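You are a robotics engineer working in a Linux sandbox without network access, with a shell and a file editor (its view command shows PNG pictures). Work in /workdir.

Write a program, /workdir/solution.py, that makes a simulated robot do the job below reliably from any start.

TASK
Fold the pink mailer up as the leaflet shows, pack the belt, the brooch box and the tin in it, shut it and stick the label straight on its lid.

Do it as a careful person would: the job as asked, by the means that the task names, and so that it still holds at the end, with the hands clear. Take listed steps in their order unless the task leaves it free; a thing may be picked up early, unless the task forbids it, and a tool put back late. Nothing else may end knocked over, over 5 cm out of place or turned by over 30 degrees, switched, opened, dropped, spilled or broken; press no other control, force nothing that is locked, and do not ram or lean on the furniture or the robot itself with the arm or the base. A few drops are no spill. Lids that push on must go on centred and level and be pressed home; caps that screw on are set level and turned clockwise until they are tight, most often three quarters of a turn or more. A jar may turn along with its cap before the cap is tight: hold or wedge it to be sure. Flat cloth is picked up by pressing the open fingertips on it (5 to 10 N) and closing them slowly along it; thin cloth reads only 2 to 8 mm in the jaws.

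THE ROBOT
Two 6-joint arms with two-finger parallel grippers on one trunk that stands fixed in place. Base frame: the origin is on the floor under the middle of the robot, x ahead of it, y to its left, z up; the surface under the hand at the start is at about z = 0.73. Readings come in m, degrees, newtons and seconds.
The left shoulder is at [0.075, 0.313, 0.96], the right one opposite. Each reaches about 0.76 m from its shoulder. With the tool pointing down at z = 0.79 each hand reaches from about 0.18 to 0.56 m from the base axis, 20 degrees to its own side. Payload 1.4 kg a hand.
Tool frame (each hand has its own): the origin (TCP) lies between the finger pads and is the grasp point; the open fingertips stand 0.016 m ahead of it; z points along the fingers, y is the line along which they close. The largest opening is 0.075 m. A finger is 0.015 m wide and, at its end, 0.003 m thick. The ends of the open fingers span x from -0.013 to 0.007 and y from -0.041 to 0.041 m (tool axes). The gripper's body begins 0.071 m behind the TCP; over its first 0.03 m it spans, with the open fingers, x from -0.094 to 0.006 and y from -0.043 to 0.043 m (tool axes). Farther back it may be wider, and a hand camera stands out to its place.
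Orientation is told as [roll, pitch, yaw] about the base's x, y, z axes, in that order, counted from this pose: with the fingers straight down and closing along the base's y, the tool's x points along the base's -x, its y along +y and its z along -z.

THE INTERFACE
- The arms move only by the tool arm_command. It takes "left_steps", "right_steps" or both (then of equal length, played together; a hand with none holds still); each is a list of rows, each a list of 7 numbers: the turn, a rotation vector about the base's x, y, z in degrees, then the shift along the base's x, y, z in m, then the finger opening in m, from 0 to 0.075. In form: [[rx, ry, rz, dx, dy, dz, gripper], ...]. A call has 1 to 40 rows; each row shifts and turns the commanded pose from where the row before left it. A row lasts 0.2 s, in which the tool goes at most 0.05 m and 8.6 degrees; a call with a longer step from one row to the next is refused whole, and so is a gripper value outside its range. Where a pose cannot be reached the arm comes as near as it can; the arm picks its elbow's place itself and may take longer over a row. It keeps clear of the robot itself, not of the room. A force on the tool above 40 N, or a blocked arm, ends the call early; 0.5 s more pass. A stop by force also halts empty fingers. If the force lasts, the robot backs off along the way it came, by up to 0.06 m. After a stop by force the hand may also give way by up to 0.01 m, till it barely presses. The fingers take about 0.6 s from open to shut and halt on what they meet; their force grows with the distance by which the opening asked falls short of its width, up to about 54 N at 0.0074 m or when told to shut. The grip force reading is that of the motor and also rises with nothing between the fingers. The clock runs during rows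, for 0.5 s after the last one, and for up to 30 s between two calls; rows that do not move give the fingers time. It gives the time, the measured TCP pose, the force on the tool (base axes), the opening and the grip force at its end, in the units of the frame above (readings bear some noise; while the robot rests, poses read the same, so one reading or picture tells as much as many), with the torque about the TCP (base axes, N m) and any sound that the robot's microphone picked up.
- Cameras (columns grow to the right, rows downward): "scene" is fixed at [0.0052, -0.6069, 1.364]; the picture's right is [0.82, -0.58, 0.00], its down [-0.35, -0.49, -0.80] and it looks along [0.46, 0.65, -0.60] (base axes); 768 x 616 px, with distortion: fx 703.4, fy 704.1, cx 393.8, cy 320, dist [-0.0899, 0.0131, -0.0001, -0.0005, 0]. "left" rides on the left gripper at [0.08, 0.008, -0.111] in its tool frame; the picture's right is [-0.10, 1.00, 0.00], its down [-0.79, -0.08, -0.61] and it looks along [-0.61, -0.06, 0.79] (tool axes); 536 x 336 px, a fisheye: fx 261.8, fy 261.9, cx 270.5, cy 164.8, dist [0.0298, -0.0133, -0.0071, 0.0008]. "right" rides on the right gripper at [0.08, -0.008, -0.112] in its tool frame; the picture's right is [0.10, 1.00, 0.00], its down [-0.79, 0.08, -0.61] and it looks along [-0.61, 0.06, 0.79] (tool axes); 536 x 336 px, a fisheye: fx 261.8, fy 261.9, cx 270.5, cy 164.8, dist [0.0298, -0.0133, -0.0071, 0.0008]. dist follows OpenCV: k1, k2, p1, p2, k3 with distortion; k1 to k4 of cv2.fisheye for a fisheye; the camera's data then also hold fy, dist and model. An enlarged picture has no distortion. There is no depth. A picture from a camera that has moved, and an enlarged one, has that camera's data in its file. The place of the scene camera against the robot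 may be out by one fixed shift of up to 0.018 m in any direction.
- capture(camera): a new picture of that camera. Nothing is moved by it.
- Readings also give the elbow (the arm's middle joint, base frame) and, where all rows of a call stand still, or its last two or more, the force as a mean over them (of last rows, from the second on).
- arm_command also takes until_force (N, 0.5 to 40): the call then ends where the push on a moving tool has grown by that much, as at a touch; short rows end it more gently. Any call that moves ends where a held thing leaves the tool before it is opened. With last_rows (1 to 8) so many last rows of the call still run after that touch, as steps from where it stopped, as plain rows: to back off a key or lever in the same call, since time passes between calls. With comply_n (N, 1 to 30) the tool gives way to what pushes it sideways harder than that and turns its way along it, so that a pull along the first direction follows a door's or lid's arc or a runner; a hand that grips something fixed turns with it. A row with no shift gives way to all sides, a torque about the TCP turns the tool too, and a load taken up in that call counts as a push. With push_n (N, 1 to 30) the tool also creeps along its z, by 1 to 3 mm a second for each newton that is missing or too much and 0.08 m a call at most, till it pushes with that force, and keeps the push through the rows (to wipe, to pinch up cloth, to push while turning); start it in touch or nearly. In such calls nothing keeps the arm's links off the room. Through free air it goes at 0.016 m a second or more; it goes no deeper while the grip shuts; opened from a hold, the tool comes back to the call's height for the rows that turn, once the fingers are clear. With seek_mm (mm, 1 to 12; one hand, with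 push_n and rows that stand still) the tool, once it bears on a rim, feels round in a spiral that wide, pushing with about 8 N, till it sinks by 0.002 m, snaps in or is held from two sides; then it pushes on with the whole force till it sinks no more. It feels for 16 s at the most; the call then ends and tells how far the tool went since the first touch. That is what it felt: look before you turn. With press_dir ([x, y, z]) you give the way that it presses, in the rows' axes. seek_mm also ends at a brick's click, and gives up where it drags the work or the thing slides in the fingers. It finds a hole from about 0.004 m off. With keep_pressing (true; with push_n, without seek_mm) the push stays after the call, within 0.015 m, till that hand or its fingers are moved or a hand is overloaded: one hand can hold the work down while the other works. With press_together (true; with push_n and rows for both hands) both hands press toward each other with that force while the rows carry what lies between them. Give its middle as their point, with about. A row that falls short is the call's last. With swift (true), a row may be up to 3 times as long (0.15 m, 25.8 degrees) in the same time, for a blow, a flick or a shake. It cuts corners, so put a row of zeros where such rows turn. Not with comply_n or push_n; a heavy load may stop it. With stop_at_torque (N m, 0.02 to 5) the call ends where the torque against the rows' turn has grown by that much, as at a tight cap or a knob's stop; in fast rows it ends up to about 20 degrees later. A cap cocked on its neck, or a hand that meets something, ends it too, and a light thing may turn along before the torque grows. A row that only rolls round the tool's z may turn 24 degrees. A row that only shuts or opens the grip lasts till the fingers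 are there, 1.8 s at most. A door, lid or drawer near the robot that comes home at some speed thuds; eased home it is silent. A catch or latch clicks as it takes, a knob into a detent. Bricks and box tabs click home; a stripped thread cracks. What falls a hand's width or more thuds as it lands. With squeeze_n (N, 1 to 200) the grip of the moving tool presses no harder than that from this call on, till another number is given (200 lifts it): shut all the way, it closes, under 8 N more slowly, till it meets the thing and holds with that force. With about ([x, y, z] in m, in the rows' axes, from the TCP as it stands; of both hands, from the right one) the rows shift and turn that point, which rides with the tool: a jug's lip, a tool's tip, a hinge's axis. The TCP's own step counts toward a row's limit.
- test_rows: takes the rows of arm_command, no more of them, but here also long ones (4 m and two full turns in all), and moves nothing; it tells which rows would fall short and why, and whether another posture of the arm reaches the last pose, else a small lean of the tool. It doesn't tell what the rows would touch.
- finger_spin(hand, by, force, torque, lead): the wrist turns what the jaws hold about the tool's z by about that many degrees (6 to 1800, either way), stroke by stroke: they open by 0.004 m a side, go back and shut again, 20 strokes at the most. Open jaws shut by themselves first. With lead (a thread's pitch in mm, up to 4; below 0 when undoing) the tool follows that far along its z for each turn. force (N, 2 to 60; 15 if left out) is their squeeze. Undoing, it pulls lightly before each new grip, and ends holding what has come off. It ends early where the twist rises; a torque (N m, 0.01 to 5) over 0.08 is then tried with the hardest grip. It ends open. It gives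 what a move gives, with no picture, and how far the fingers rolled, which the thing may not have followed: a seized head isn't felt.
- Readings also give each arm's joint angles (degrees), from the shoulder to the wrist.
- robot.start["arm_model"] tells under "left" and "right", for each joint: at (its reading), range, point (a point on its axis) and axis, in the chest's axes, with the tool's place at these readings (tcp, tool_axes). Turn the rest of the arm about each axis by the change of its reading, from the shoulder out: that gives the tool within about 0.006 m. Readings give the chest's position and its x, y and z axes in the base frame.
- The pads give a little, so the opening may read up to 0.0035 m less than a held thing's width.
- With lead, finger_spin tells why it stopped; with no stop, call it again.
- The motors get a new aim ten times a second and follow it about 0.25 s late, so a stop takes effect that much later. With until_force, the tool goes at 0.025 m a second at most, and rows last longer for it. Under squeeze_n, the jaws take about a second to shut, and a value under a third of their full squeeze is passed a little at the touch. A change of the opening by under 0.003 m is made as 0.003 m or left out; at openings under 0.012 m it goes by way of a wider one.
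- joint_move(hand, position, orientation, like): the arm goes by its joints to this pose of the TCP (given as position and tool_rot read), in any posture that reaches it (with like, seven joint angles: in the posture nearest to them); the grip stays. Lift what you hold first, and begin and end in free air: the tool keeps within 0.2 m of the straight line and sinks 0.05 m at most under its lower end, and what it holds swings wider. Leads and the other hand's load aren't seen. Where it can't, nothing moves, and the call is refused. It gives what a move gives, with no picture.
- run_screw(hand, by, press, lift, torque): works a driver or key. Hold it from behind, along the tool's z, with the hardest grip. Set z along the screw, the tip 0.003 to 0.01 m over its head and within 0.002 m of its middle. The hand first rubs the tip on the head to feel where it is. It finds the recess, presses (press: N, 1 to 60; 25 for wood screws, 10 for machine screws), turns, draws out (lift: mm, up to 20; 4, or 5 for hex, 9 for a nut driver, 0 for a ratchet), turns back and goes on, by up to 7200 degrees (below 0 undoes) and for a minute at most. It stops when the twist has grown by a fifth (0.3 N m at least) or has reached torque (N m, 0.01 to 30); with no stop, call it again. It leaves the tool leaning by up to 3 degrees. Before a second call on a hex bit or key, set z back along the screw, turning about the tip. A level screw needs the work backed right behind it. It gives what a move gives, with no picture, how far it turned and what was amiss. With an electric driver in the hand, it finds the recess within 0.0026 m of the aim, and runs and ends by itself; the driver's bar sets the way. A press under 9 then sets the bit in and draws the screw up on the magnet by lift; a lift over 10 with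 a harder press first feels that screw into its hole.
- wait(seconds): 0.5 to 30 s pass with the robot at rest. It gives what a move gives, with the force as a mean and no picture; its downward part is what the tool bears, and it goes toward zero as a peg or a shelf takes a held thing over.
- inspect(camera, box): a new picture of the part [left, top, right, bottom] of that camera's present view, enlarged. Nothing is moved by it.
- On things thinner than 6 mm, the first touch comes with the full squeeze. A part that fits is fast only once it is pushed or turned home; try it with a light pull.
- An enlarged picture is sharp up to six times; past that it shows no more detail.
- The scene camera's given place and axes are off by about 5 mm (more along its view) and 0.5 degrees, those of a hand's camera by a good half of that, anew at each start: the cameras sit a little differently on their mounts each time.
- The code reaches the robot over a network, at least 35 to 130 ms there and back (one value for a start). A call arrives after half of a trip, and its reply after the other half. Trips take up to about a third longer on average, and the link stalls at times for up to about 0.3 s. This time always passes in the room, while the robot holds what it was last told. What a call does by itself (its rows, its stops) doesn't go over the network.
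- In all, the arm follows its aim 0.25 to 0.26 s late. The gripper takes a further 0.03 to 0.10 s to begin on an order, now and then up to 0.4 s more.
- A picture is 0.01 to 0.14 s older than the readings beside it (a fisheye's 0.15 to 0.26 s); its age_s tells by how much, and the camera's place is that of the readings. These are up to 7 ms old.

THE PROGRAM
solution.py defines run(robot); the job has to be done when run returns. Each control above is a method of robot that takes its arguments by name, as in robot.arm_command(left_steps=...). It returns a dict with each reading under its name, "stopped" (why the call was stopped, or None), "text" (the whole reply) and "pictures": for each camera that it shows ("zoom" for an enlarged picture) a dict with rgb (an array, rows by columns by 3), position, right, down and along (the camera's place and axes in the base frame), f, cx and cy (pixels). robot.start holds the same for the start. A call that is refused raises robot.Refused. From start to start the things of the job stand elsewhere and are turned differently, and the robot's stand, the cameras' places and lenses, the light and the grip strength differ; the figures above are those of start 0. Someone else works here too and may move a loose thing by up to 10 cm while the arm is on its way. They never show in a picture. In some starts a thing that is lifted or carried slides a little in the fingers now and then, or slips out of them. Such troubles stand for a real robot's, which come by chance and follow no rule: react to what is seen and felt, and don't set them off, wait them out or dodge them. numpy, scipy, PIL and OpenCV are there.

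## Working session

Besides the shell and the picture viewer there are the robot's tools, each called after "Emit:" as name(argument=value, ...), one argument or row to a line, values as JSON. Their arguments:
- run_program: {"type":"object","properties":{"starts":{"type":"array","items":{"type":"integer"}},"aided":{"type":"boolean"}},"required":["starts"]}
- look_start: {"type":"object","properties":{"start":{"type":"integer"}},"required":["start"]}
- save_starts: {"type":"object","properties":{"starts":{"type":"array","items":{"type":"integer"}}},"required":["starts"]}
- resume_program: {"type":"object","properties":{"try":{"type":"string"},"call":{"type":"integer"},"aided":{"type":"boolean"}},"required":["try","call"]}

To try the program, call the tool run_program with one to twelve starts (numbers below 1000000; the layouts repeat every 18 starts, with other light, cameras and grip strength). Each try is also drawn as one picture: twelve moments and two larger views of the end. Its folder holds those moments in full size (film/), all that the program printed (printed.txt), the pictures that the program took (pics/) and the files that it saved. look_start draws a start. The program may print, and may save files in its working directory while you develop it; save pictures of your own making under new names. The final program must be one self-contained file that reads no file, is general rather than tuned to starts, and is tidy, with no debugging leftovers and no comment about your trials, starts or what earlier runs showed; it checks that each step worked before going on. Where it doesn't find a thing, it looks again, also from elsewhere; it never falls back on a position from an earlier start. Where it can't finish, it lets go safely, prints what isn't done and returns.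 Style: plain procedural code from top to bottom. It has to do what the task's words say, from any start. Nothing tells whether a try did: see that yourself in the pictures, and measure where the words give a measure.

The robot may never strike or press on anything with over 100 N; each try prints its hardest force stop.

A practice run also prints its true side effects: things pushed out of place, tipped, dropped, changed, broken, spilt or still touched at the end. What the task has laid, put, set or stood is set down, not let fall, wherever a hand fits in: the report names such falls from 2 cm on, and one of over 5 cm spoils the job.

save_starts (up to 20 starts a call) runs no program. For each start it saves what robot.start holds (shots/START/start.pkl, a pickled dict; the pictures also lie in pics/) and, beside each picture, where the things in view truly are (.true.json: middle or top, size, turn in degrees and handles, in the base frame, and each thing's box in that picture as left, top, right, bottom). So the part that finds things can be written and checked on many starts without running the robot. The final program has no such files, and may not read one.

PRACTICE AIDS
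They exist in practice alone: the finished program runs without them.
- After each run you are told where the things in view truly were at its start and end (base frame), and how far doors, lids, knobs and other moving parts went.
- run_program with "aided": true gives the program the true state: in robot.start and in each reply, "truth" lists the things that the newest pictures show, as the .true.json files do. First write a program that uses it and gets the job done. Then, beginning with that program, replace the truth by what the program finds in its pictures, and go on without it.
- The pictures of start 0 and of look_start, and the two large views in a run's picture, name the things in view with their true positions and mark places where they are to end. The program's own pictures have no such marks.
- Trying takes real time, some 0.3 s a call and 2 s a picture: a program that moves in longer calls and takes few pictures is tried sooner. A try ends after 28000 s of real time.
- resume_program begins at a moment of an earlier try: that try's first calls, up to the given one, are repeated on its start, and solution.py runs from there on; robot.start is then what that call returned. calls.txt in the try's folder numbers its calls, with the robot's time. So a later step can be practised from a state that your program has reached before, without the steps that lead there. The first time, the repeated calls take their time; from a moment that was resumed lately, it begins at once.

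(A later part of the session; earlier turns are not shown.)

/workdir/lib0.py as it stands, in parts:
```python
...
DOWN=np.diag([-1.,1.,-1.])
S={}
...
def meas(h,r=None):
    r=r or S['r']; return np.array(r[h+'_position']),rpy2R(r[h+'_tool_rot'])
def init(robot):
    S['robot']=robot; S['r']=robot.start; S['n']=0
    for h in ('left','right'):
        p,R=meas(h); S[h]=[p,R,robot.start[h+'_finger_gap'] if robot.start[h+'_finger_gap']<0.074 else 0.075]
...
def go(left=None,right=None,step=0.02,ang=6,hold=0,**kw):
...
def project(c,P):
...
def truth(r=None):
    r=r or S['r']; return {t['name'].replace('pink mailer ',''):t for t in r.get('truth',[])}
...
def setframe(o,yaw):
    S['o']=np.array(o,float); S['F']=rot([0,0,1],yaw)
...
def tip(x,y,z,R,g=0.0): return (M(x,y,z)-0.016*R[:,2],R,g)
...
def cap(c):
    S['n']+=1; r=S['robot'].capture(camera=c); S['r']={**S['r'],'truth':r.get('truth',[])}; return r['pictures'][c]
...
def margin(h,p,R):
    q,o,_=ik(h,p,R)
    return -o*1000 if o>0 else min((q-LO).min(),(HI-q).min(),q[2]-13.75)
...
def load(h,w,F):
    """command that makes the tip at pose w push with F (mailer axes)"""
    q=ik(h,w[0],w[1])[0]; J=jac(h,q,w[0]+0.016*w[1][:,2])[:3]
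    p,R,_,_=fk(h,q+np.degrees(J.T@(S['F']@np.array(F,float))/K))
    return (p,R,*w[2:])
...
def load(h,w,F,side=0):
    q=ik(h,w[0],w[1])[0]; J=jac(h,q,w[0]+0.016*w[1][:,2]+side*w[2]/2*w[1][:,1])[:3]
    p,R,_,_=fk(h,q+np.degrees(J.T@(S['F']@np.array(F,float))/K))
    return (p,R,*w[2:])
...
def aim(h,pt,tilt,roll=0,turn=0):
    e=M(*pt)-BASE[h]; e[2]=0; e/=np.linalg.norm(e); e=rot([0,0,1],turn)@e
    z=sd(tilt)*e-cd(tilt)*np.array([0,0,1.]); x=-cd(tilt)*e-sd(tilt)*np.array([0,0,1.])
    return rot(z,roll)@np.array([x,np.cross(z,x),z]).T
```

```bash
cd /workdir && cat exp.py && cat devwrap.py build.sh res.sh dry.py mont.py
```

```text
def hook(h,side,g,hinge,out,r,pos,top,tilt=12,N=6,xh=(0,-1,0)):
    """hinge: point on hinge (mm), out: outward unit vector, r: reach"""
    out=np.array(out,float); hinge=np.array(hinge,float); up=np.array([0,0,1.])
    R=ori(-sd(tilt)*out-cd(tilt)*up,xh)
    P=lambda rr,a,z0: hinge+rr*cd(a)*out+(z0+rr*sd(a))*up
    go(**{h:[pad(*P(r+6,0,30),R,g,side)]},hold=1,ang=3)
    go(**{h:[pad(*P(r+6,0,-3),R,g,side)]},hold=2,step=0.006); sp(h,side,'land')
    z0=padm(h,side)[2]
    for v in (4,2):
        go(**{h:[load(h,pad(*P(r,0,z0),R,g,side),-N*out-v*up,side)]},hold=1,step=0.006); sp(h,side,'v')
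    for aa in np.array_split(np.arange(0,top+1,4),3):
        go(**{h:[load(h,pad(*P(r,a,z0),R,g,side),-N*(cd(a)*out+sd(a)*up),side) for a in aa]},hold=1,step=0.004); sp(h,side,aa[-1])
    return R
def run(robot):
    init(robot)
    T=truth(); m=T['pink mailer']; setframe([*m['centre'][:2],0.73],m['yaw'])
    RL=aim('left',(-60,-78,0),20); g=0.075
    RR=ori([-sd(15),0,-cd(15)],[0,-1,0])
    go(left=[tip(-60,-78,80,RL),tip(-60,-78,20,RL)],right=[pad(140,-78,80,RR,g,-1),pad(140,-78,30,RR,g,-1)],hold=2)
    go(left=[tip(-60,-78,4,RL)],hold=2); st('left')
    w=here('left')
    go(left=[load('left',w,[3,0,-16])],hold=2); st('left')
    cap('right'); 
    RR=hook('right',-1,g,(85,-78,0),(1,0,0),48,0,60)
    go(right=[pad(140,-78,50,RR,g,-1)],hold=2,step=0.006); sp('right',-1,'back')
    RR=ori([-sd(20),0,-cd(20)],[0,-1,0])
    go(right=[tip(145,-78,40,RR),tip(145,-78,5,RR)],hold=2,step=0.008,ang=2)
    a0=8
    for a1 in (60,90,120,150):
        go(right=[tip(85+36*cd(a)+4*sd(a),-78,2+36*sd(a)-4*cd(a),RR) for a in range(a0,a1+1,6)],hold=2,step=0.008); sp('right',-1,a1)
        a0=int(a1*0.3)
        go(right=[tip(85+36*cd(a)+4*sd(a),-78,2+36*sd(a)-4*cd(a),RR) for a in range(a1,a0-1,-10)],hold=2,step=0.008); sp('right',-1,'back')
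    for i in range(3):
        S['r']=robot.wait(seconds=10); sp('right',-1,'wait')
    cap('right')
    def arc(a0,a1,tag,r=36):
        go(right=[tip(85+r*cd(a)+4*sd(a),-78,2+r*sd(a)-4*cd(a),RR) for a in np.linspace(a0,a1,8)],hold=2,step=0.008); sp('right',-1,tag)
    arc(45,150,'fold')
    S['r']=robot.wait(seconds=20); sp('right',-1,'wait')
    arc(150,45,'back')
    arc(45,150,'fold')
    go(right=[tip(52,-78,14,RR)],hold=2,step=0.004); sp('right',-1,'14')
    go(right=[tip(52,-78,6,RR)],hold=2,step=0.004); sp('right',-1,'6')
    go(right=[tip(52,-78,-2,RR)],hold=2,step=0.004); sp('right',-1,'-2')
    cap('right')
    arc(160,45,'back',40)
    S['r']=robot.wait(seconds=10); sp('right',-1,'wait')
    cap('right')

_run=run
def run(robot):
    import pickle as _p, numpy as _n, traceback
    cfg=RESUME
    old=[]
    if cfg:
        with open(cfg[0]+'/replies.pkl','rb') as f:
            while len(old)<cfg[1]+1: old.append(_p.load(f))
    out=open('replies.pkl','wb')
    class W:
        Refused=getattr(robot,'Refused',Exception); n=0
        start=old[0][2] if old else dict(robot.start)
        def __getattr__(s,k):
            def f(**kw):
                W.n+=1
                if W.n<len(old):
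                    k0,kw0,r=old[W.n]
                    if k0!=k: raise RuntimeError(f'replay mismatch at {W.n}: {k0} vs {k}')
                    if k=='arm_command':
                        for a in ('left_steps','right_steps'):
                            if (a in kw)!=(a in kw0): print('replay differs',W.n)
                            elif a in kw:
                                d=_n.abs(_n.sum(kw[a],0)-_n.sum(kw0[a],0))[:6]
                                if d[3:].max()>0.0005 or d[:3].max()>0.3: print('replay differs',W.n,d.round(4))
                    kw=kw0
                else:
                    try: r=getattr(robot,k)(**kw)
                    except W.Refused as e: r=e
                _p.dump((k,kw,r if not isinstance(r,Exception) else str(r)),out); out.flush()
                if isinstance(r,(Exception,str)): raise W.Refused(str(r))
                return r
            return f
    _p.dump(('start',{},W.start),out)
    globals()['WRAP']=W
    _run(W())
#!/bin/bash
cd /workdir
if [ -n "$1" ]; then R="('$(ls -d /workdir/runs/$1*)',$2)"; else R=None; fi
(cat ${SRC:-lib0.py exp.py}; echo; echo "RESUME=$R"; cat devwrap.py) > solution.py
#!/bin/bash
# res.sh cols width : show log + montage of last run
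d=$(ls -d /workdir/runs/* | tail -1); cat $d/log.txt
f=$(ls $d/pics/*.png | grep -v 000_); [ -n "$f" ] && python3 /workdir/mont.py ${1:-3} ${2:-400} $f
true
# dry run of solution.py with an ideal robot: prints REACH warnings
import sys,os,pickle,json,glob,numpy as np
os.chdir('/workdir/tmp'); src=open('/workdir/solution.py').read(); G={}; exec(src,G)
n=sys.argv[1]; d=pickle.load(open(f'/workdir/shots/{n}/start.pkl','rb'))
d['truth']=[t for f in glob.glob(f'/workdir/shots/{n}/pics/*.true.json') for t in json.load(open(f))['things']]
class Rb:
    start=d
    def rep(s):
        r=dict(d); r['pictures']={**d['pictures'],'zoom':d['pictures']['scene']}
        for h in ('left','right'):
            p,R,g=G['S'][h]; r[h+'_position']=list(p); r[h+'_tool_rot']=G['Rot'].from_matrix(R@G['DOWN']).as_euler('xyz',degrees=True)
        return r
    def __getattr__(s,k): return lambda **kw: s.rep()
try: G['_run'](Rb())
except SystemExit: pass
print(''.join(l for l in open('log.txt') if 'REACH' in l)[:1500] or 'ok')
import sys,cv2,numpy as np,glob
# usage: mont.py cols width files...
cols=int(sys.argv[1]); W=int(sys.argv[2]); fs=sys.argv[3:]
ims=[cv2.imread(f) for f in fs]
H=max(int(i.shape[0]*W/i.shape[1]) for i in ims)
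o=[]
for f,i in zip(fs,ims):
    j=cv2.resize(i,(W,int(i.shape[0]*W/i.shape[1])),interpolation=cv2.INTER_AREA); c=np.zeros((H,W,3),'u1'); c[:j.shape[0]]=j
    cv2.putText(c,f.split('/')[-1][:-4],(4,14),0,0.5,(0,255,255),1); o.append(c)
while len(o)%cols: o.append(o[0]*0)
cv2.imwrite('/workdir/tmp/a.png',np.vstack([np.hstack(o[i:i+cols]) for i in range(0,len(o),cols)]))
```

View /workdir/start0/pics/000_scene.png

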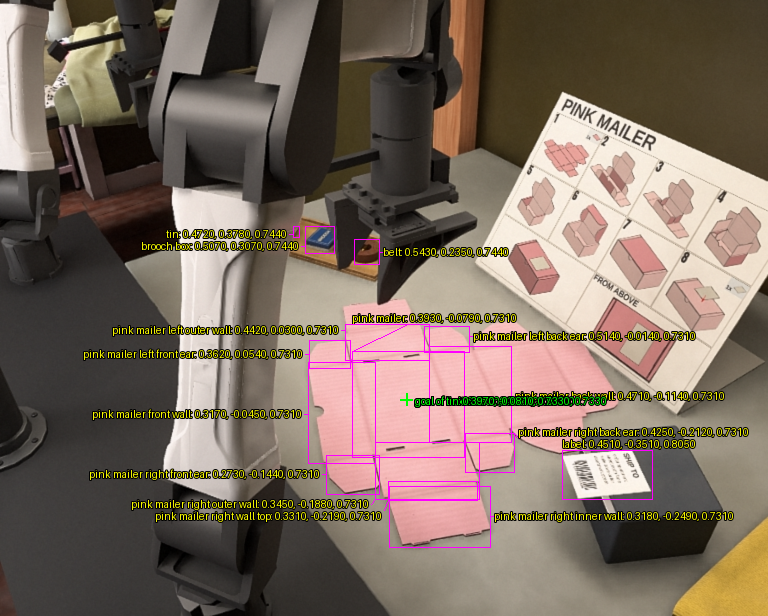

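```bash
cd /workdir && ls runs runs/002*/pics runs/003*/pics shots/16/pics; python3 - <<'E'
import json,glob
for n in range(18):
    T={}
    for f in glob.glob(f'shots/{n}/pics/*.true.json'):
        for t in json.load(open(f))['things']: T[t['name']]=t
    m=T.get('pink mailer'); l=T.get('label')
    c=json.load(open(f'shots/{n}/pics/000_scene.json')) if glob.glob(f'shots/{n}/pics/000_scene.json') else json.load(open([f for f in glob.glob(f'shots/{n}/pics/*scene.json')][0]))
    print(n,m and (m['centre'][:2],m['yaw']),l and (l['centre'][:2],l['yaw']),[T[k]['centre'][:2] for k in ('belt','brooch box','tin') if k in T],[round(x,2) for x in c['position']])
E
```

```text
runs:
002_start16
003_start16
004_start16
005_start16
006_start16
007_start16
008_start16
009_start16
010_start16
011_start16
012_start16
013_start16
014_start16
015_start16

runs/002_start16/pics:
000_left.json
000_left.png
000_right.json
000_right.png
000_scene.json
000_scene.png
001_zoom.json
001_zoom.png
002_zoom.json
002_zoom.png
003_zoom.json
003_zoom.png
004_zoom.json
004_zoom.png
005_zoom.json
005_zoom.png
006_zoom.json
006_zoom.png
007_zoom.json
007_zoom.png
008_zoom.json
008_zoom.png
009_scene.json
009_scene.png

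runs/003_start16/pics:
000_left.json
000_left.png
000_right.json
000_right.png
000_scene.json
000_scene.png

shots/16/pics:
000_left.json
000_left.png
000_left.true.json
000_right.json
000_right.png
000_right.true.json
000_scene.json
000_scene.png
000_scene.true.json
0 ([0.393, -0.079], -114.0) ([0.451, -0.351], -120.0) [[0.543, 0.235], [0.507, 0.307], [0.472, 0.378]] [0.01, -0.61, 1.36]
1 ([0.47, -0.051], -54.0) ([0.54, -0.382], -89.0) [[0.566, 0.288], [0.492, 0.32], [0.419, 0.352]] [0.22, 0.6, 1.67]
2 ([0.272, 0.052], -105.0) ([0.34, -0.265], -69.0) [[0.188, 0.49], [0.234, 0.425], [0.28, 0.36]] [0.04, -0.14, 1.85]
3 ([0.342, -0.03], -108.0) ([0.427, -0.259], -116.0) [[0.349, 0.296], [0.355, 0.376], [0.362, 0.456]] [0.0, 1.0, 1.65]
4 ([0.344, -0.044], -98.0) ([0.395, -0.343], -86.0) [[0.441, 0.3], [0.495, 0.359], [0.55, 0.417]] [0.02, 0.08, 2.13]
5 ([0.41, -0.113], -86.0) ([0.438, -0.447], -64.0) [[0.373, 0.278], [0.452, 0.27], [0.532, 0.262]] [-0.2, 0.73, 1.86]
6 ([0.333, -0.042], -52.0) ([0.377, -0.314], -119.0) [[0.44, 0.28], [0.512, 0.315], [0.584, 0.35]] [0.14, 0.56, 1.62]
7 ([0.461, -0.117], -95.0) ([0.489, -0.442], -93.0) [[0.618, 0.167], [0.619, 0.247], [0.62, 0.327]] [-0.03, -0.6, 1.41]
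8 ([0.501, -0.044], -52.0) ([0.479, -0.348], -80.0) [[0.577, 0.314], [0.525, 0.375], [0.473, 0.436]] [0.22, 0.59, 1.69]
9 ([0.297, -0.024], -96.0) ([0.39, -0.288], -75.0) [[0.456, 0.426], [0.396, 0.373], [0.336, 0.32]] [0.06, 0.92, 1.78]
10 ([0.33, -0.008], -109.0) ([0.421, -0.247], -110.0) [[0.605, 0.311], [0.526, 0.326], [0.448, 0.341]] [0.17, 0.14, 1.8]
11 ([0.459, -0.152], -127.0) ([0.475, -0.451], -90.0) [[0.475, 0.192], [0.547, 0.226], [0.619, 0.261]] [-0.35, 0.88, 2.11]
12 ([0.312, -0.157], -88.0) ([0.313, -0.47], -100.0) [[0.277, 0.217], [0.357, 0.217], [0.437, 0.218]] [-0.04, 1.11, 1.95]
13 ([0.347, -0.066], -88.0) ([0.414, -0.302], -121.0) [[0.309, 0.276], [0.389, 0.281], [0.469, 0.285]] [0.06, 0.17, 1.77]
14 ([0.433, -0.158], -78.0) ([0.428, -0.461], -113.0) [[0.397, 0.133], [0.393, 0.213], [0.389, 0.293]] [0.13, 0.76, 1.81]
15 ([0.377, -0.116], -81.0) ([0.462, -0.37], -107.0) [[0.529, 0.12], [0.535, 0.2], [0.54, 0.279]] [0.03, -0.0, 1.47]
16 ([0.414, -0.095], -99.0) ([0.493, -0.339], -94.0) [[0.361, 0.319], [0.44, 0.311], [0.52, 0.304]] [0.3, 0.05, 1.83]
17 ([0.442, -0.047], -81.0) ([0.542, -0.24], -121.0) [[0.737, 0.32], [0.658, 0.333], [0.579, 0.346]] [0.29, 0.72, 1.6]
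```

```bash
cd /workdir && python3 mont.py 3 520 runs/002_start16/pics/00[1-9]*.png
```

```text
(no output)
```

View /workdir/tmp/a.png

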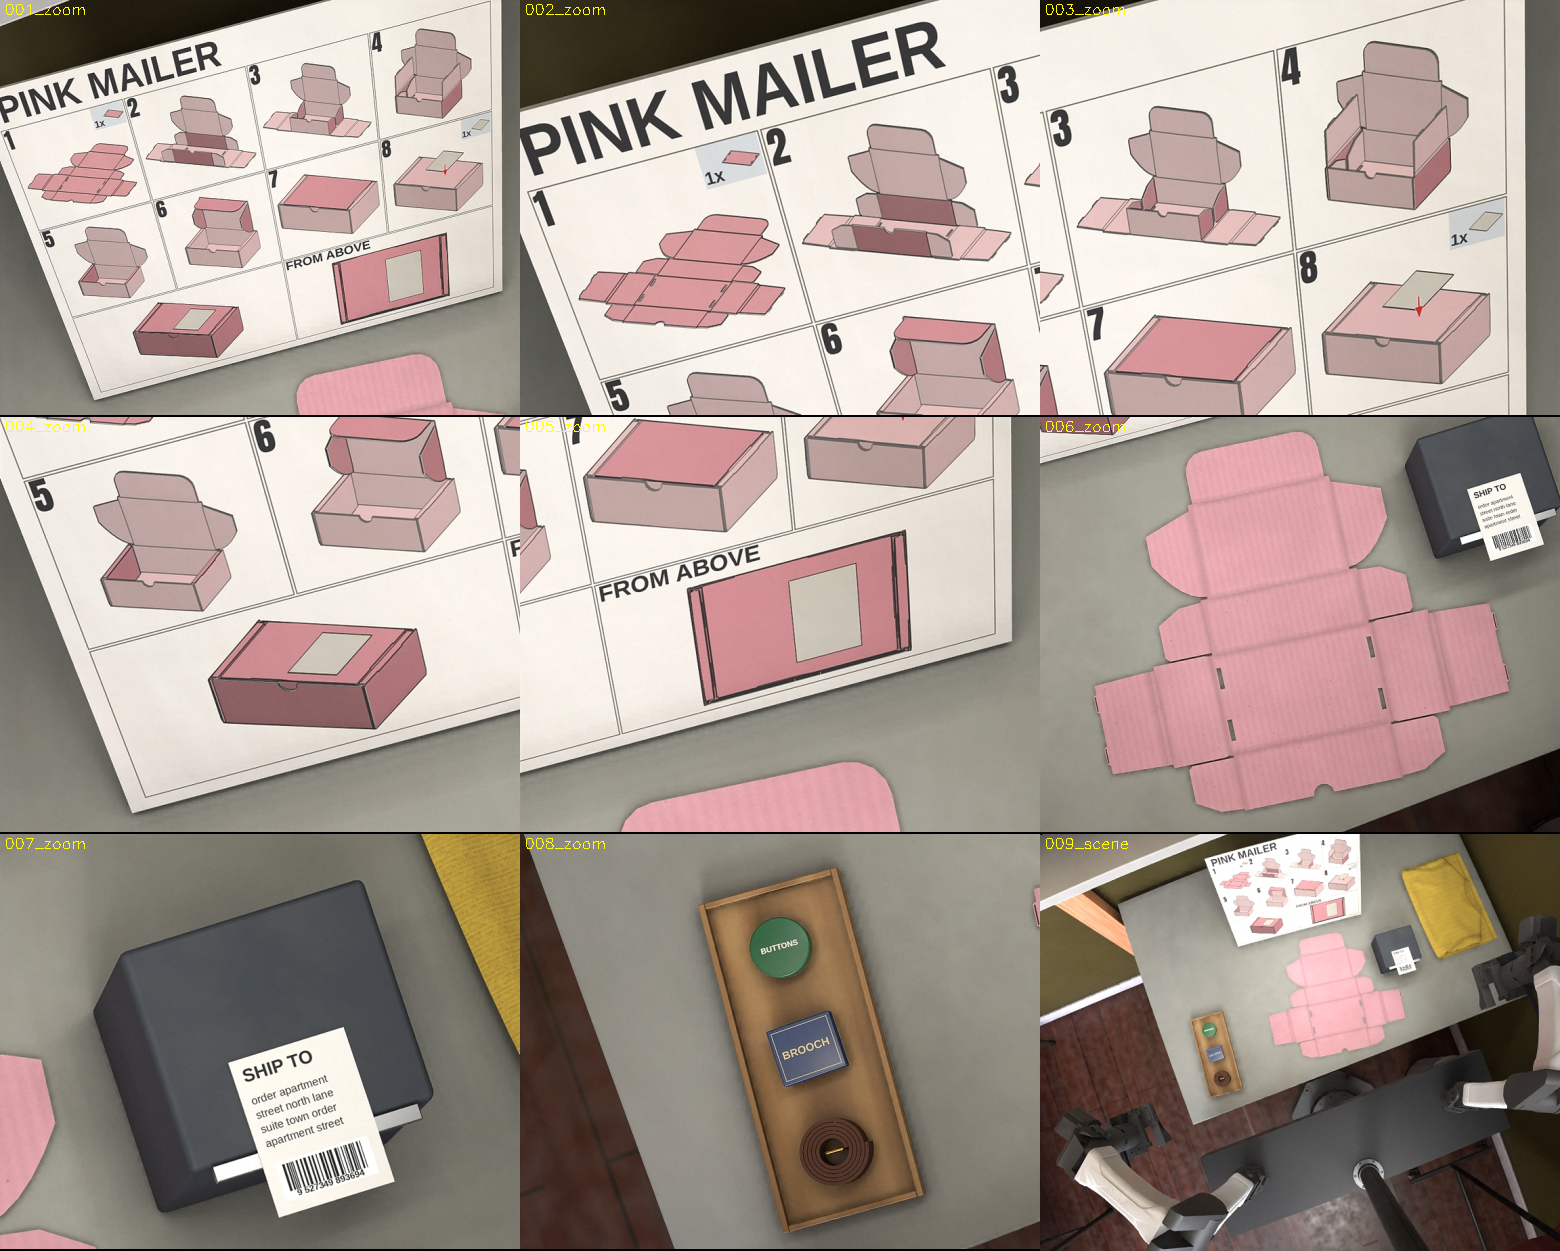

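```bash
cd /workdir && ls runs/015*/pics runs/014*/pics; cat runs/015*/pics/001_right.json; python3 mont.py 3 536 $(ls runs/014*/pics/*right.png | head -3) shots/3/pics/*right.png shots/7/pics/*right.png shots/12/pics/*right.png shots/5/pics/*right.png shots/9/pics/*right.png shots/10/pics/*right.png; python3 - <<'E'
import pickle
d=pickle.load(open('/workdir/shots/16/start.pkl','rb'))
print(d.keys()); print({k:(v if k!='rgb' else v.shape) for k,v in d['pictures']['right'].items()})
E
```

```text
runs/014_start16/pics:
057_right.json
057_right.png

runs/015_start16/pics:
059_right.json
059_right.png
075_right.json
075_right.png
081_right.json
081_right.png
dict_keys(['stopped', 'text', 'time', 'left_position', 'left_tool_rot', 'left_wrist_force', 'left_wrist_torque', 'left_finger_gap', 'left_grasp_force', 'left_joint angles', 'left_elbow', 'right_position', 'right_tool_rot', 'right_wrist_force', 'right_wrist_torque', 'right_finger_gap', 'right_grasp_force', 'right_joint angles', 'right_elbow', 'chest position', 'chest axes', 'pictures', 'arm_model'])
{'position': array([ 0.1982, -0.4486,  1.1277]), 'right': array([-0.0951,  0.9953, -0.0143]), 'down': array([0.7863, 0.0839, 0.6122]), 'along': array([ 0.6106,  0.047 , -0.7906]), 'f': 261.8, 'cx': 270.5, 'cy': 164.8, 'fy': 261.9, 'dist': array([ 0.0298, -0.0133, -0.0071,  0.0008]), 'model': 'fisheye', 'age_s': 0.224, 'rgb': (336, 536, 3)}cat: 'runs/015*/pics/001_right.json': No such file or directory
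```

View /workdir/tmp/a.png

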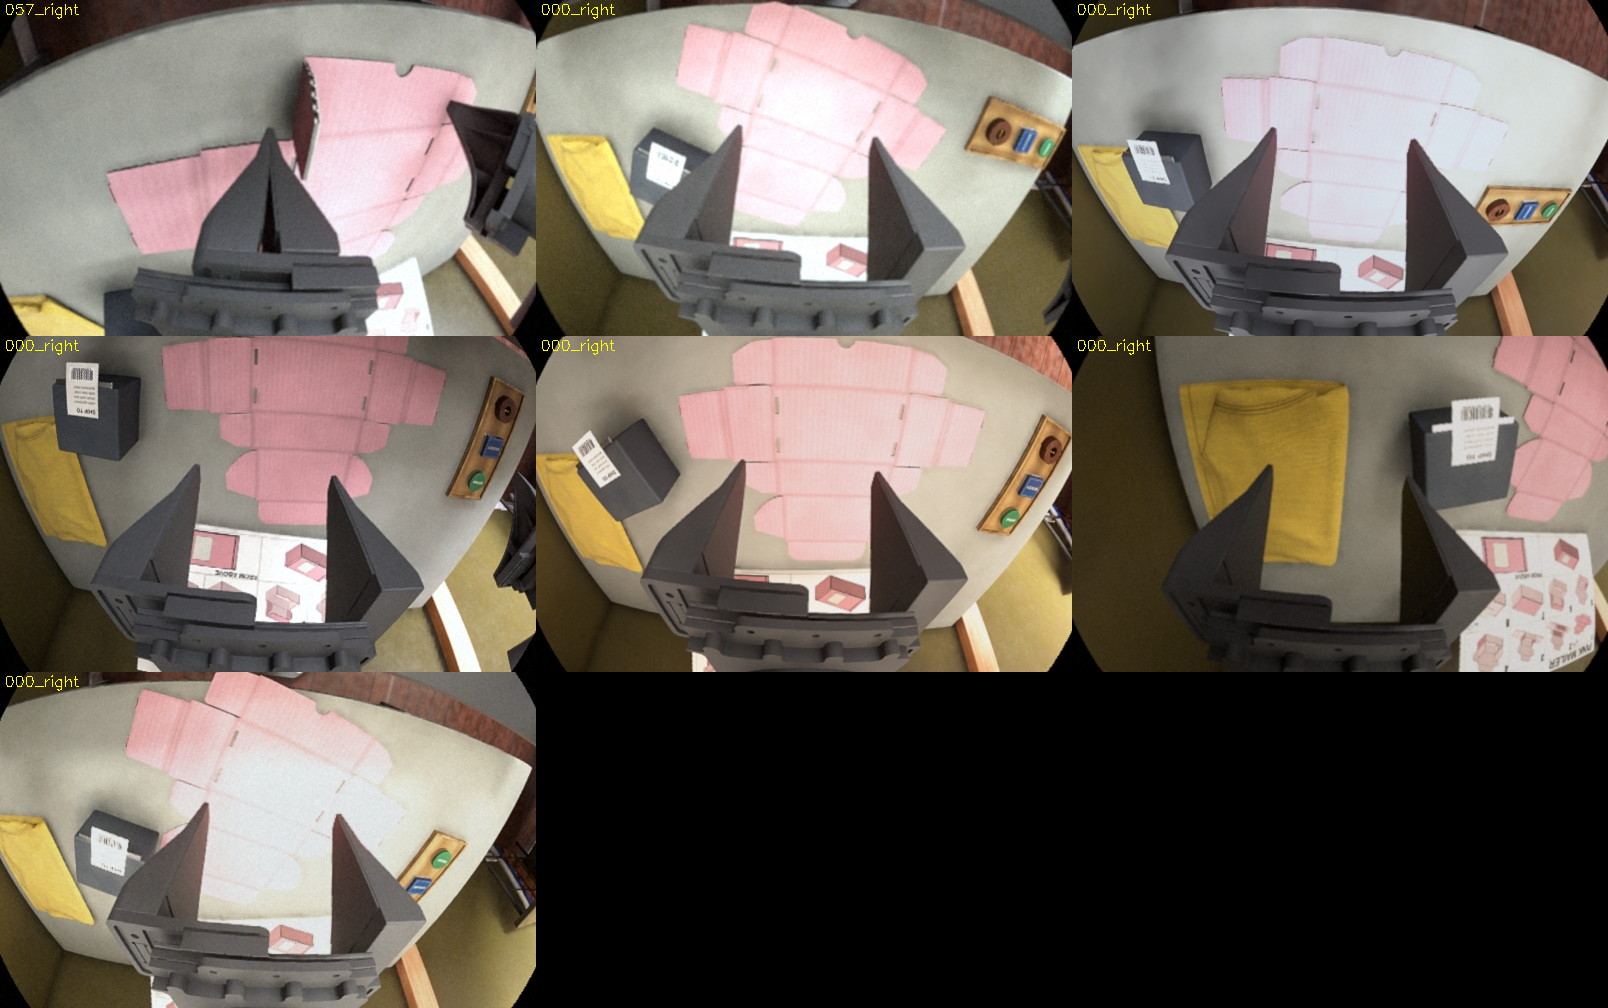

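```bash
mkdir -p /workdir/dev && cd /workdir && cat > dev/rect.py <<'E'
import sys,json,cv2,numpy as np
sys.path.insert(0,'/workdir'); import os; os.chdir('/workdir/tmp')
from lib0 import *
def loadpic(f):
    c=json.load(open(f[:-4]+'.json')); c={k:(np.array(v) if isinstance(v,list) else v) for k,v in c.items()}
    c['rgb']=cv2.imread(f)[:,:,::-1].copy(); return c
c=loadpic('/workdir/runs/002_start16/pics/006_zoom.png'); print({k:v for k,v in c.items() if k!='rgb'},c['rgb'].shape)
setframe([0.414,-0.095,0.73],-99)
s=3
X,Y=np.meshgrid(np.arange(-240,240,1/s),np.arange(300,-140,-1/s))
P=S['o']+(np.stack([X,Y,X*0+3],-1)/1000)@S['F'].T
uv=project(c,P).astype('f4')
im=cv2.remap(c['rgb'],uv[...,0],uv[...,1],cv2.INTER_CUBIC)
cv2.imwrite('rect.png',im[:,:,::-1])
m=(im[...,0].astype(int)-im[...,1])>22
cs=max(cv2.findContours(m.astype('u1'),cv2.RETR_EXTERNAL,cv2.CHAIN_APPROX_NONE)[0],key=len)
a=cv2.approxPolyDP(cs,2.0,True)[:,0]; print(np.round(np.c_[a[:,0]/s-240,300-a[:,1]/s],1).tolist())
E
python3 dev/rect.py
```

```text
{'position': array([0.3024, 0.0451, 1.8259]), 'right': array([-0.3543, -0.9351,  0.    ]), 'down': array([-0.9338,  0.3538, -0.0533]), 'along': array([ 0.0498, -0.0189, -0.9986]), 'f': 1530.8, 'cx': 248.5, 'cy': 553.5, 'age_s': 0.117} (614, 768, 3)
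[[68.0, 284.7], [59.3, 286.3], [-42.3, 285.7], [-49.7, 284.0], [-58.0, 278.0], [-62.3, 270.7], [-63.7, 263.0], [-63.7, 232.3], [-67.7, 231.3], [-69.0, 230.0], [-69.3, 224.7], [-119.3, 205.7], [-119.7, 173.3], [-117.0, 168.3], [-105.0, 151.7], [-93.3, 139.7], [-82.3, 132.7], [-76.3, 130.3], [-69.7, 129.3], [-69.0, 128.0], [-74.7, 127.3], [-77.7, 124.3], [-100.7, 122.7], [-125.0, 108.3], [-125.0, 73.0], [-120.3, 68.3], [-112.0, 68.3], [-112.3, 67.3], [-139.3, 67.0], [-141.3, 62.7], [-200.3, 60.0], [-204.7, 59.0], [-205.0, 50.7], [-207.7, 48.0], [-207.7, 31.0], [-204.7, 27.3], [-204.7, -5.3], [-207.7, -9.0], [-207.3, -25.7], [-204.7, -28.0], [-204.0, -36.7], [-141.3, -39.7], [-140.0, -43.0], [-137.0, -44.0], [-106.7, -44.3], [-119.7, -45.0], [-124.7, -49.3], [-124.7, -84.3], [-123.3, -86.0], [-99.7, -99.3], [-77.3, -100.7], [-74.0, -103.0], [-1.3, -102.7], [0.7, -97.3], [4.7, -93.0], [11.0, -91.7], [15.3, -93.0], [19.0, -96.7], [20.7, -101.7], [22.7, -102.7], [94.7, -102.3], [98.0, -100.0], [119.3, -98.7], [143.7, -85.0], [145.0, -83.3], [145.0, -49.3], [140.7, -44.3], [132.0, -44.0], [132.7, -43.0], [157.0, -43.0], [160.0, -42.0], [161.0, -38.7], [216.3, -36.0], [225.0, -34.7], [225.0, -26.7], [228.0, -23.0], [228.0, -7.3], [225.0, -4.3], [225.0, 30.3], [227.7, 33.0], [227.7, 49.7], [224.7, 53.0], [224.7, 61.0], [160.7, 64.0], [159.7, 65.0], [159.7, 67.3], [157.7, 68.3], [138.0, 68.7], [138.3, 69.7], [140.7, 70.0], [144.3, 74.0], [144.0, 109.7], [119.7, 123.7], [96.7, 125.0], [93.7, 128.0], [88.3, 128.0], [87.3, 129.0], [88.7, 130.3], [94.7, 131.0], [106.7, 136.7], [119.3, 147.7], [130.0, 161.0], [138.3, 174.7], [138.3, 204.7], [137.3, 207.7], [89.0, 224.3], [87.3, 225.7], [87.0, 231.0], [81.7, 233.3], [81.7, 263.7], [80.0, 272.3], [75.3, 279.7]]
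```

View /workdir/tmp/rect.png

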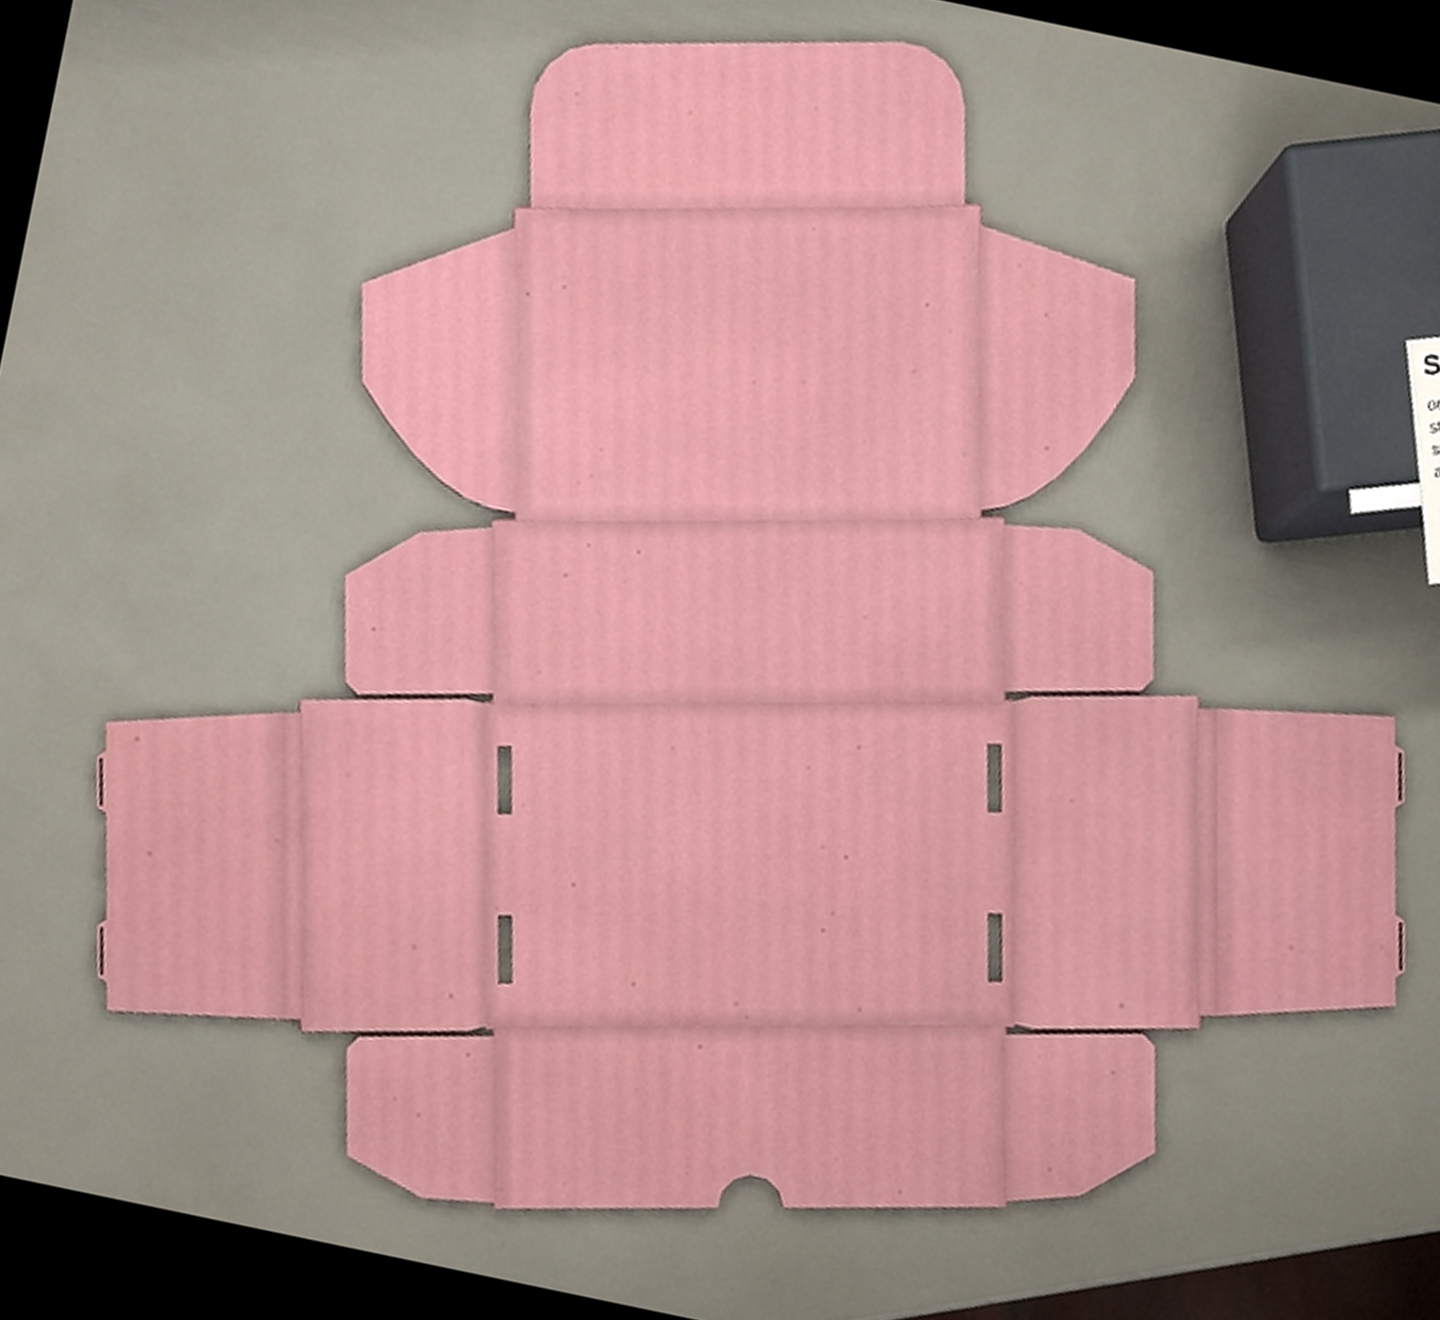

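```bash
cd /workdir && python3 - <<'E'
import json,glob,numpy as np
sz={}
for n in range(18):
    for f in glob.glob(f'shots/{n}/pics/*.true.json'):
        for t in json.load(open(f))['things']:
            sz.setdefault(t['name'],set()).add(str(t.get('size')))
for k,v in sz.items(): print(k,v if len(v)<3 else (len(v),list(v)[:2]))
T=json.load(open(glob.glob('shots/16/pics/*scene.true.json')[0]))
for t in T['things'][:3]+T['things'][-2:]: print(t)
E
cat > exp.py <<'E'
def run(robot):
    init(robot)
    T=truth(); m=T['pink mailer']; setframe([*m['centre'][:2],0.73],m['yaw'])
    rng=np.random.default_rng(1); rec=[]
    park={'left':(np.array([0.22,0.42,0.95]),DOWN,0.0),'right':(np.array([0.22,-0.42,0.95]),DOWN,0.0)}
    go(left=[park['left']],right=[park['right']])
    for h in ('right','left'):
        k=0
        while k<22:
            pt=(rng.uniform(-120,120),rng.uniform(-110,90),rng.uniform(45,130))
            R=aim(h,pt,rng.uniform(0,45),rng.uniform(-100,100),rng.uniform(-50,50))
            w=tip(*pt,R)
            if margin(h,w[0],R)<8: continue
            k+=1
            up=lambda p: np.array([p[0],p[1],max(p[2],0.86)])
            if margin(h,up(w[0]),R)<3: k-=1; continue
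            try: go(**{h:[(up(S[h][0]),S[h][1],0.0),(up(w[0]),R,0.0),w]},hold=2,step=0.03,ang=8)
            except RuntimeError:
                S[h][0],S[h][1]=meas(h); continue
            r={k:v for k,v in S['r'].items() if k!='pictures'}
            rec.append((h,r,cap(h),S[h][:2]))
        go(**{h:[(up(S[h][0]),S[h][1],0.0),park[h]]},step=0.03,ang=8)
    pickle.dump((m,rec),open('cal.pkl','wb'))
E
./build.sh; python3 dry.py 16; python3 dry.py 13
```

```text
pink mailer {'[0.176, 0.108, 0.003]'}
belt {'[0.052, 0.052, 0.016]'}
pink mailer inside {'[0.132, 0.081]'}
brooch box {'[0.05, 0.044, 0.016]'}
tin {'[0.046, 0.046, 0.016]'}
label {'[0.056, 0.076, 0.0]'}
pink mailer right front ear {'None'}
pink mailer front wall {'None'}
pink mailer right outer wall {'None'}
pink mailer right wall top {'None'}
pink mailer right inner wall {'None'}
pink mailer right back ear {'None'}
pink mailer back wall {'None'}
pink mailer left front ear {'None'}
pink mailer left outer wall {'None'}
pink mailer left back ear {'None'}
order tray {'[0.11, 0.26, 0.012]'}
label feeder {'[0.12, 0.118, 0.075]'}
yellow t-shirt {'None'}
pink mailer left inner wall {'None'}
pink mailer left wall top {'None'}
pink mailer right lid wing {'None'}
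pink mailer lid {'None'}
{'name': 'pink mailer', 'centre': [0.414, -0.095, 0.731], 'size': [0.176, 0.108, 0.003], 'yaw': -99.0, 'tilt': 0, 'foot_top_z': [0.73, 0.733], 'box': [395, 237, 484, 303]}
{'name': 'belt', 'centre': [0.361, 0.319, 0.744], 'size': [0.052, 0.052, 0.016], 'yaw': -96.0, 'tilt': 0, 'foot_top_z': [0.736, 0.752], 'box': [256, 349, 282, 374]}
{'name': 'pink mailer inside', 'top': [0.418, -0.096, 0.733], 'size': [0.132, 0.081], 'yaw': -99.0}
{'name': 'pink mailer right outer wall', 'centre': [0.395, -0.213, 0.731], 'moves': 'turns', 'axis': [-0.99, 0.16, 0.0], 'pivot': [0.4, -0.182, 0.731], 'now': -0.0, 'shut_open': [90.0, 0.0], 'box': [474, 231, 512, 286]}
{'name': 'pink mailer right back ear', 'centre': [0.478, -0.216, 0.731], 'handles': [[0.472, -0.233, 0.731]], 'moves': 'turns', 'axis': [-0.99, 0.16, 0.0], 'pivot': [0.484, -0.193, 0.731], 'now': 0.0, 'shut_open': [90.0, 0.0], 'box': [466, 210, 493, 237]}
ok
ok
```

Emit:
run_program(
  starts=[16,13],
  aided=true,
)

```text
start 16: the program ran to its end; ended at 170 s after 138 calls; force stops 0; side effects: none; picture: runs/016_start16/film.png
truly, at the start (base frame, m): pink mailer middle [0.414, -0.095, 0.731], turned -99.0 degrees; belt middle [0.361, 0.319, 0.744], turned -96.0 degrees; pink mailer inside top [0.418, -0.096, 0.733], turned -99.0 degrees; brooch box middle [0.44, 0.311, 0.744], turned -92.0 degrees; tin middle [0.52, 0.304, 0.744], turned -96.0 degrees; label middle [0.493, -0.339, 0.805], turned -94.0 degrees; pink mailer right inner wall middle [0.384, -0.279, 0.731], turned to 0.0 degrees (shut 90.0, open 0.0); order tray middle [0.44, 0.311, 0.736], turned -96.0 degrees; pink mailer right wall top middle [0.389, -0.246, 0.731], turned to 0.0 degrees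 (shut 90.0, open 0.0); label feeder middle [0.538, -0.342, 0.767], turned -94.0 degrees; pink mailer right front ear middle [0.314, -0.189, 0.731], turned to -0.0 degrees (shut 90.0, open 0.0); pink mailer right outer wall middle [0.395, -0.213, 0.731], turned to -0.0 degrees (shut 90.0, open 0.0); pink mailer right back ear middle [0.478, -0.216, 0.731], turned to 0.0 degrees (shut 90.0, open 0.0)
truly, at the end (base frame, m): pink mailer middle [0.414, -0.095, 0.731], turned -99.0 degrees; belt middle [0.361, 0.319, 0.744], turned -96.0 degrees; pink mailer inside top [0.418, -0.096, 0.733], turned -99.0 degrees; brooch box middle [0.44, 0.311, 0.744], turned -92.0 degrees; tin middle [0.52, 0.304, 0.744], turned -96.0 degrees; label middle [0.493, -0.339, 0.805], turned -94.0 degrees; pink mailer right inner wall middle [0.384, -0.279, 0.731], turned to 0.0 degrees (shut 90.0, open 0.0); order tray middle [0.44, 0.311, 0.736], turned -96.0 degrees; pink mailer right wall top middle [0.389, -0.246, 0.731], turned to 0.0 degrees (shut 90.0, open 0.0); pink mailer right front ear middle [0.314, -0.189, 0.731], turned to -0.0 degrees (shut 90.0, open 0.0); pink mailer right outer wall middle [0.395, -0.213, 0.731], turned to -0.0 degrees (shut 90.0, open 0.0); label feeder middle [0.538, -0.342, 0.767], turned -94.0 degrees; pink mailer right back ear middle [0.478, -0.216, 0.731], turned to 0.0 degrees (shut 90.0, open 0.0); pink mailer front wall middle [0.33, -0.082, 0.731], turned to 0.0 degrees (shut 90.0, open 0.0); pink mailer left inner wall middle [0.443, 0.089, 0.731], turned to 0.0 degrees (shut 90.0, open 0.0)
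truly, parts that move: pink mailer right inner wall turns from 90 (shut) to 0 (open) degrees: 0 at the start, 0 to 0 on the way, 0 at the end; pink mailer right wall top turns from 90 (shut) to 0 (open) degrees: 0 at the start, 0 to 0 on the way, 0 at the end; pink mailer right front ear turns from 90 (shut) to 0 (open) degrees: -0 at the start, -0 to -0 on the way, -0 at the end; pink mailer right outer wall turns from 90 (shut) to 0 (open) degrees: -0 at the start, -0 to -0 on the way, -0 at the end; pink mailer right back ear turns from 90 (shut) to 0 (open) degrees: 0 at the start, 0 to 0 on the way, 0 at the end; pink mailer front wall turns from 90 (shut) to 0 (open) degrees: 0 at the start, 0 to 0 on the way, 0 at the end; pink mailer left inner wall turns from 90 (shut) to 0 (open) degrees: 0 at the start, 0 to 0 on the way, 0 at the end; pink mailer back wall turns from 90 (shut) to 0 (open) degrees: -0 at the start, -0 to -0 on the way, -0 at the end

start 13: the program ran to its end; ended at 183 s after 134 calls; force stops 0; side effects: none; picture: runs/016_start13/film.png
truly, at the start (base frame, m): pink mailer middle [0.347, -0.066, 0.731], turned -88.0 degrees; belt middle [0.309, 0.276, 0.744], turned -87.0 degrees; pink mailer inside top [0.351, -0.066, 0.733], turned -88.0 degrees; brooch box middle [0.389, 0.281, 0.744], turned -83.0 degrees; tin middle [0.469, 0.285, 0.744], turned -87.0 degrees; label middle [0.414, -0.302, 0.805], turned -121.0 degrees; pink mailer front wall middle [0.263, -0.068, 0.731], turned to 0.0 degrees (shut 90.0, open 0.0); pink mailer back wall middle [0.432, -0.064, 0.731], turned to -0.0 degrees (shut 90.0, open 0.0); pink mailer right outer wall middle [0.35, -0.185, 0.731], turned to -0.0 degrees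 (shut 90.0, open 0.0); pink mailer right front ear middle [0.267, -0.177, 0.731], turned to -0.0 degrees (shut 90.0, open 0.0); pink mailer left outer wall middle [0.344, 0.053, 0.731], turned to -0.0 degrees (shut 90.0, open 0.0); pink mailer left front ear middle [0.261, 0.041, 0.731], turned to -0.0 degrees (shut 90.0, open 0.0); pink mailer right wall top middle [0.351, -0.219, 0.731], turned to 0.0 degrees (shut 90.0, open 0.0); pink mailer right back ear middle [0.433, -0.172, 0.731], turned to 0.0 degrees (shut 90.0, open 0.0); pink mailer left back ear middle [0.427, 0.045, 0.731], turned to 0.0 degrees (shut 90.0, open 0.0); pink mailer left wall top middle [0.343, 0.087, 0.731], turned to 0.0 degrees (shut 90.0, open 0.0)
truly, at the end (base frame, m): pink mailer middle [0.347, -0.066, 0.731], turned -88.0 degrees; belt middle [0.309, 0.276, 0.744], turned -87.0 degrees; pink mailer inside top [0.351, -0.066, 0.733], turned -88.0 degrees; brooch box middle [0.389, 0.281, 0.744], turned -83.0 degrees; tin middle [0.469, 0.285, 0.744], turned -87.0 degrees; label middle [0.414, -0.302, 0.805], turned -121.0 degrees; pink mailer right inner wall middle [0.352, -0.252, 0.731], turned to 0.0 degrees (shut 90.0, open 0.0); order tray middle [0.389, 0.281, 0.736], turned -87.0 degrees; label feeder middle [0.453, -0.326, 0.767], turned -121.0 degrees; pink mailer right wall top middle [0.351, -0.219, 0.731], turned to 0.0 degrees (shut 90.0, open 0.0); pink mailer right front ear middle [0.267, -0.177, 0.731], turned to -0.0 degrees (shut 90.0, open 0.0); pink mailer right outer wall middle [0.35, -0.185, 0.731], turned to -0.0 degrees (shut 90.0, open 0.0); pink mailer left inner wall middle [0.342, 0.12, 0.731], turned to 0.0 degrees (shut 90.0, open 0.0); pink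 mailer right back ear middle [0.433, -0.172, 0.731], turned to 0.0 degrees (shut 90.0, open 0.0); pink mailer front wall middle [0.263, -0.068, 0.731], turned to 0.0 degrees (shut 90.0, open 0.0); pink mailer left wall top middle [0.343, 0.087, 0.731], turned to 0.0 degrees (shut 90.0, open 0.0)
truly, parts that move: pink mailer front wall turns from 90 (shut) to 0 (open) degrees: 0 at the start, 0 to 0 on the way, 0 at the end; pink mailer back wall turns from 90 (shut) to 0 (open) degrees: -0 at the start, -0 to -0 on the way, -0 at the end; pink mailer right outer wall turns from 90 (shut) to 0 (open) degrees: -0 at the start, -0 to -0 on the way, -0 at the end; pink mailer right front ear turns from 90 (shut) to 0 (open) degrees: -0 at the start, -0 to -0 on the way, -0 at the end; pink mailer left outer wall turns from 90 (shut) to 0 (open) degrees: -0 at the start, -0 to -0 on the way, -0 at the end; pink mailer left front ear turns from 90 (shut) to 0 (open) degrees: -0 at the start, -0 to -0 on the way, -0 at the end; pink mailer right wall top turns from 90 (shut) to 0 (open) degrees: 0 at the start, 0 to 0 on the way, 0 at the end; pink mailer right back ear turns from 90 (shut) to 0 (open) degrees: 0 at the start, 0 to 0 on the way, 0 at the end
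```

```bash
cd /workdir && f=($(ls runs/016_start13/pics/*right.png)); g=($(ls runs/016_start16/pics/*left.png)); python3 mont.py 2 800 ${f[2]} ${f[5]} ${g[3]} runs/015_start16/pics/075_right.png
```

```text
(no output)
```

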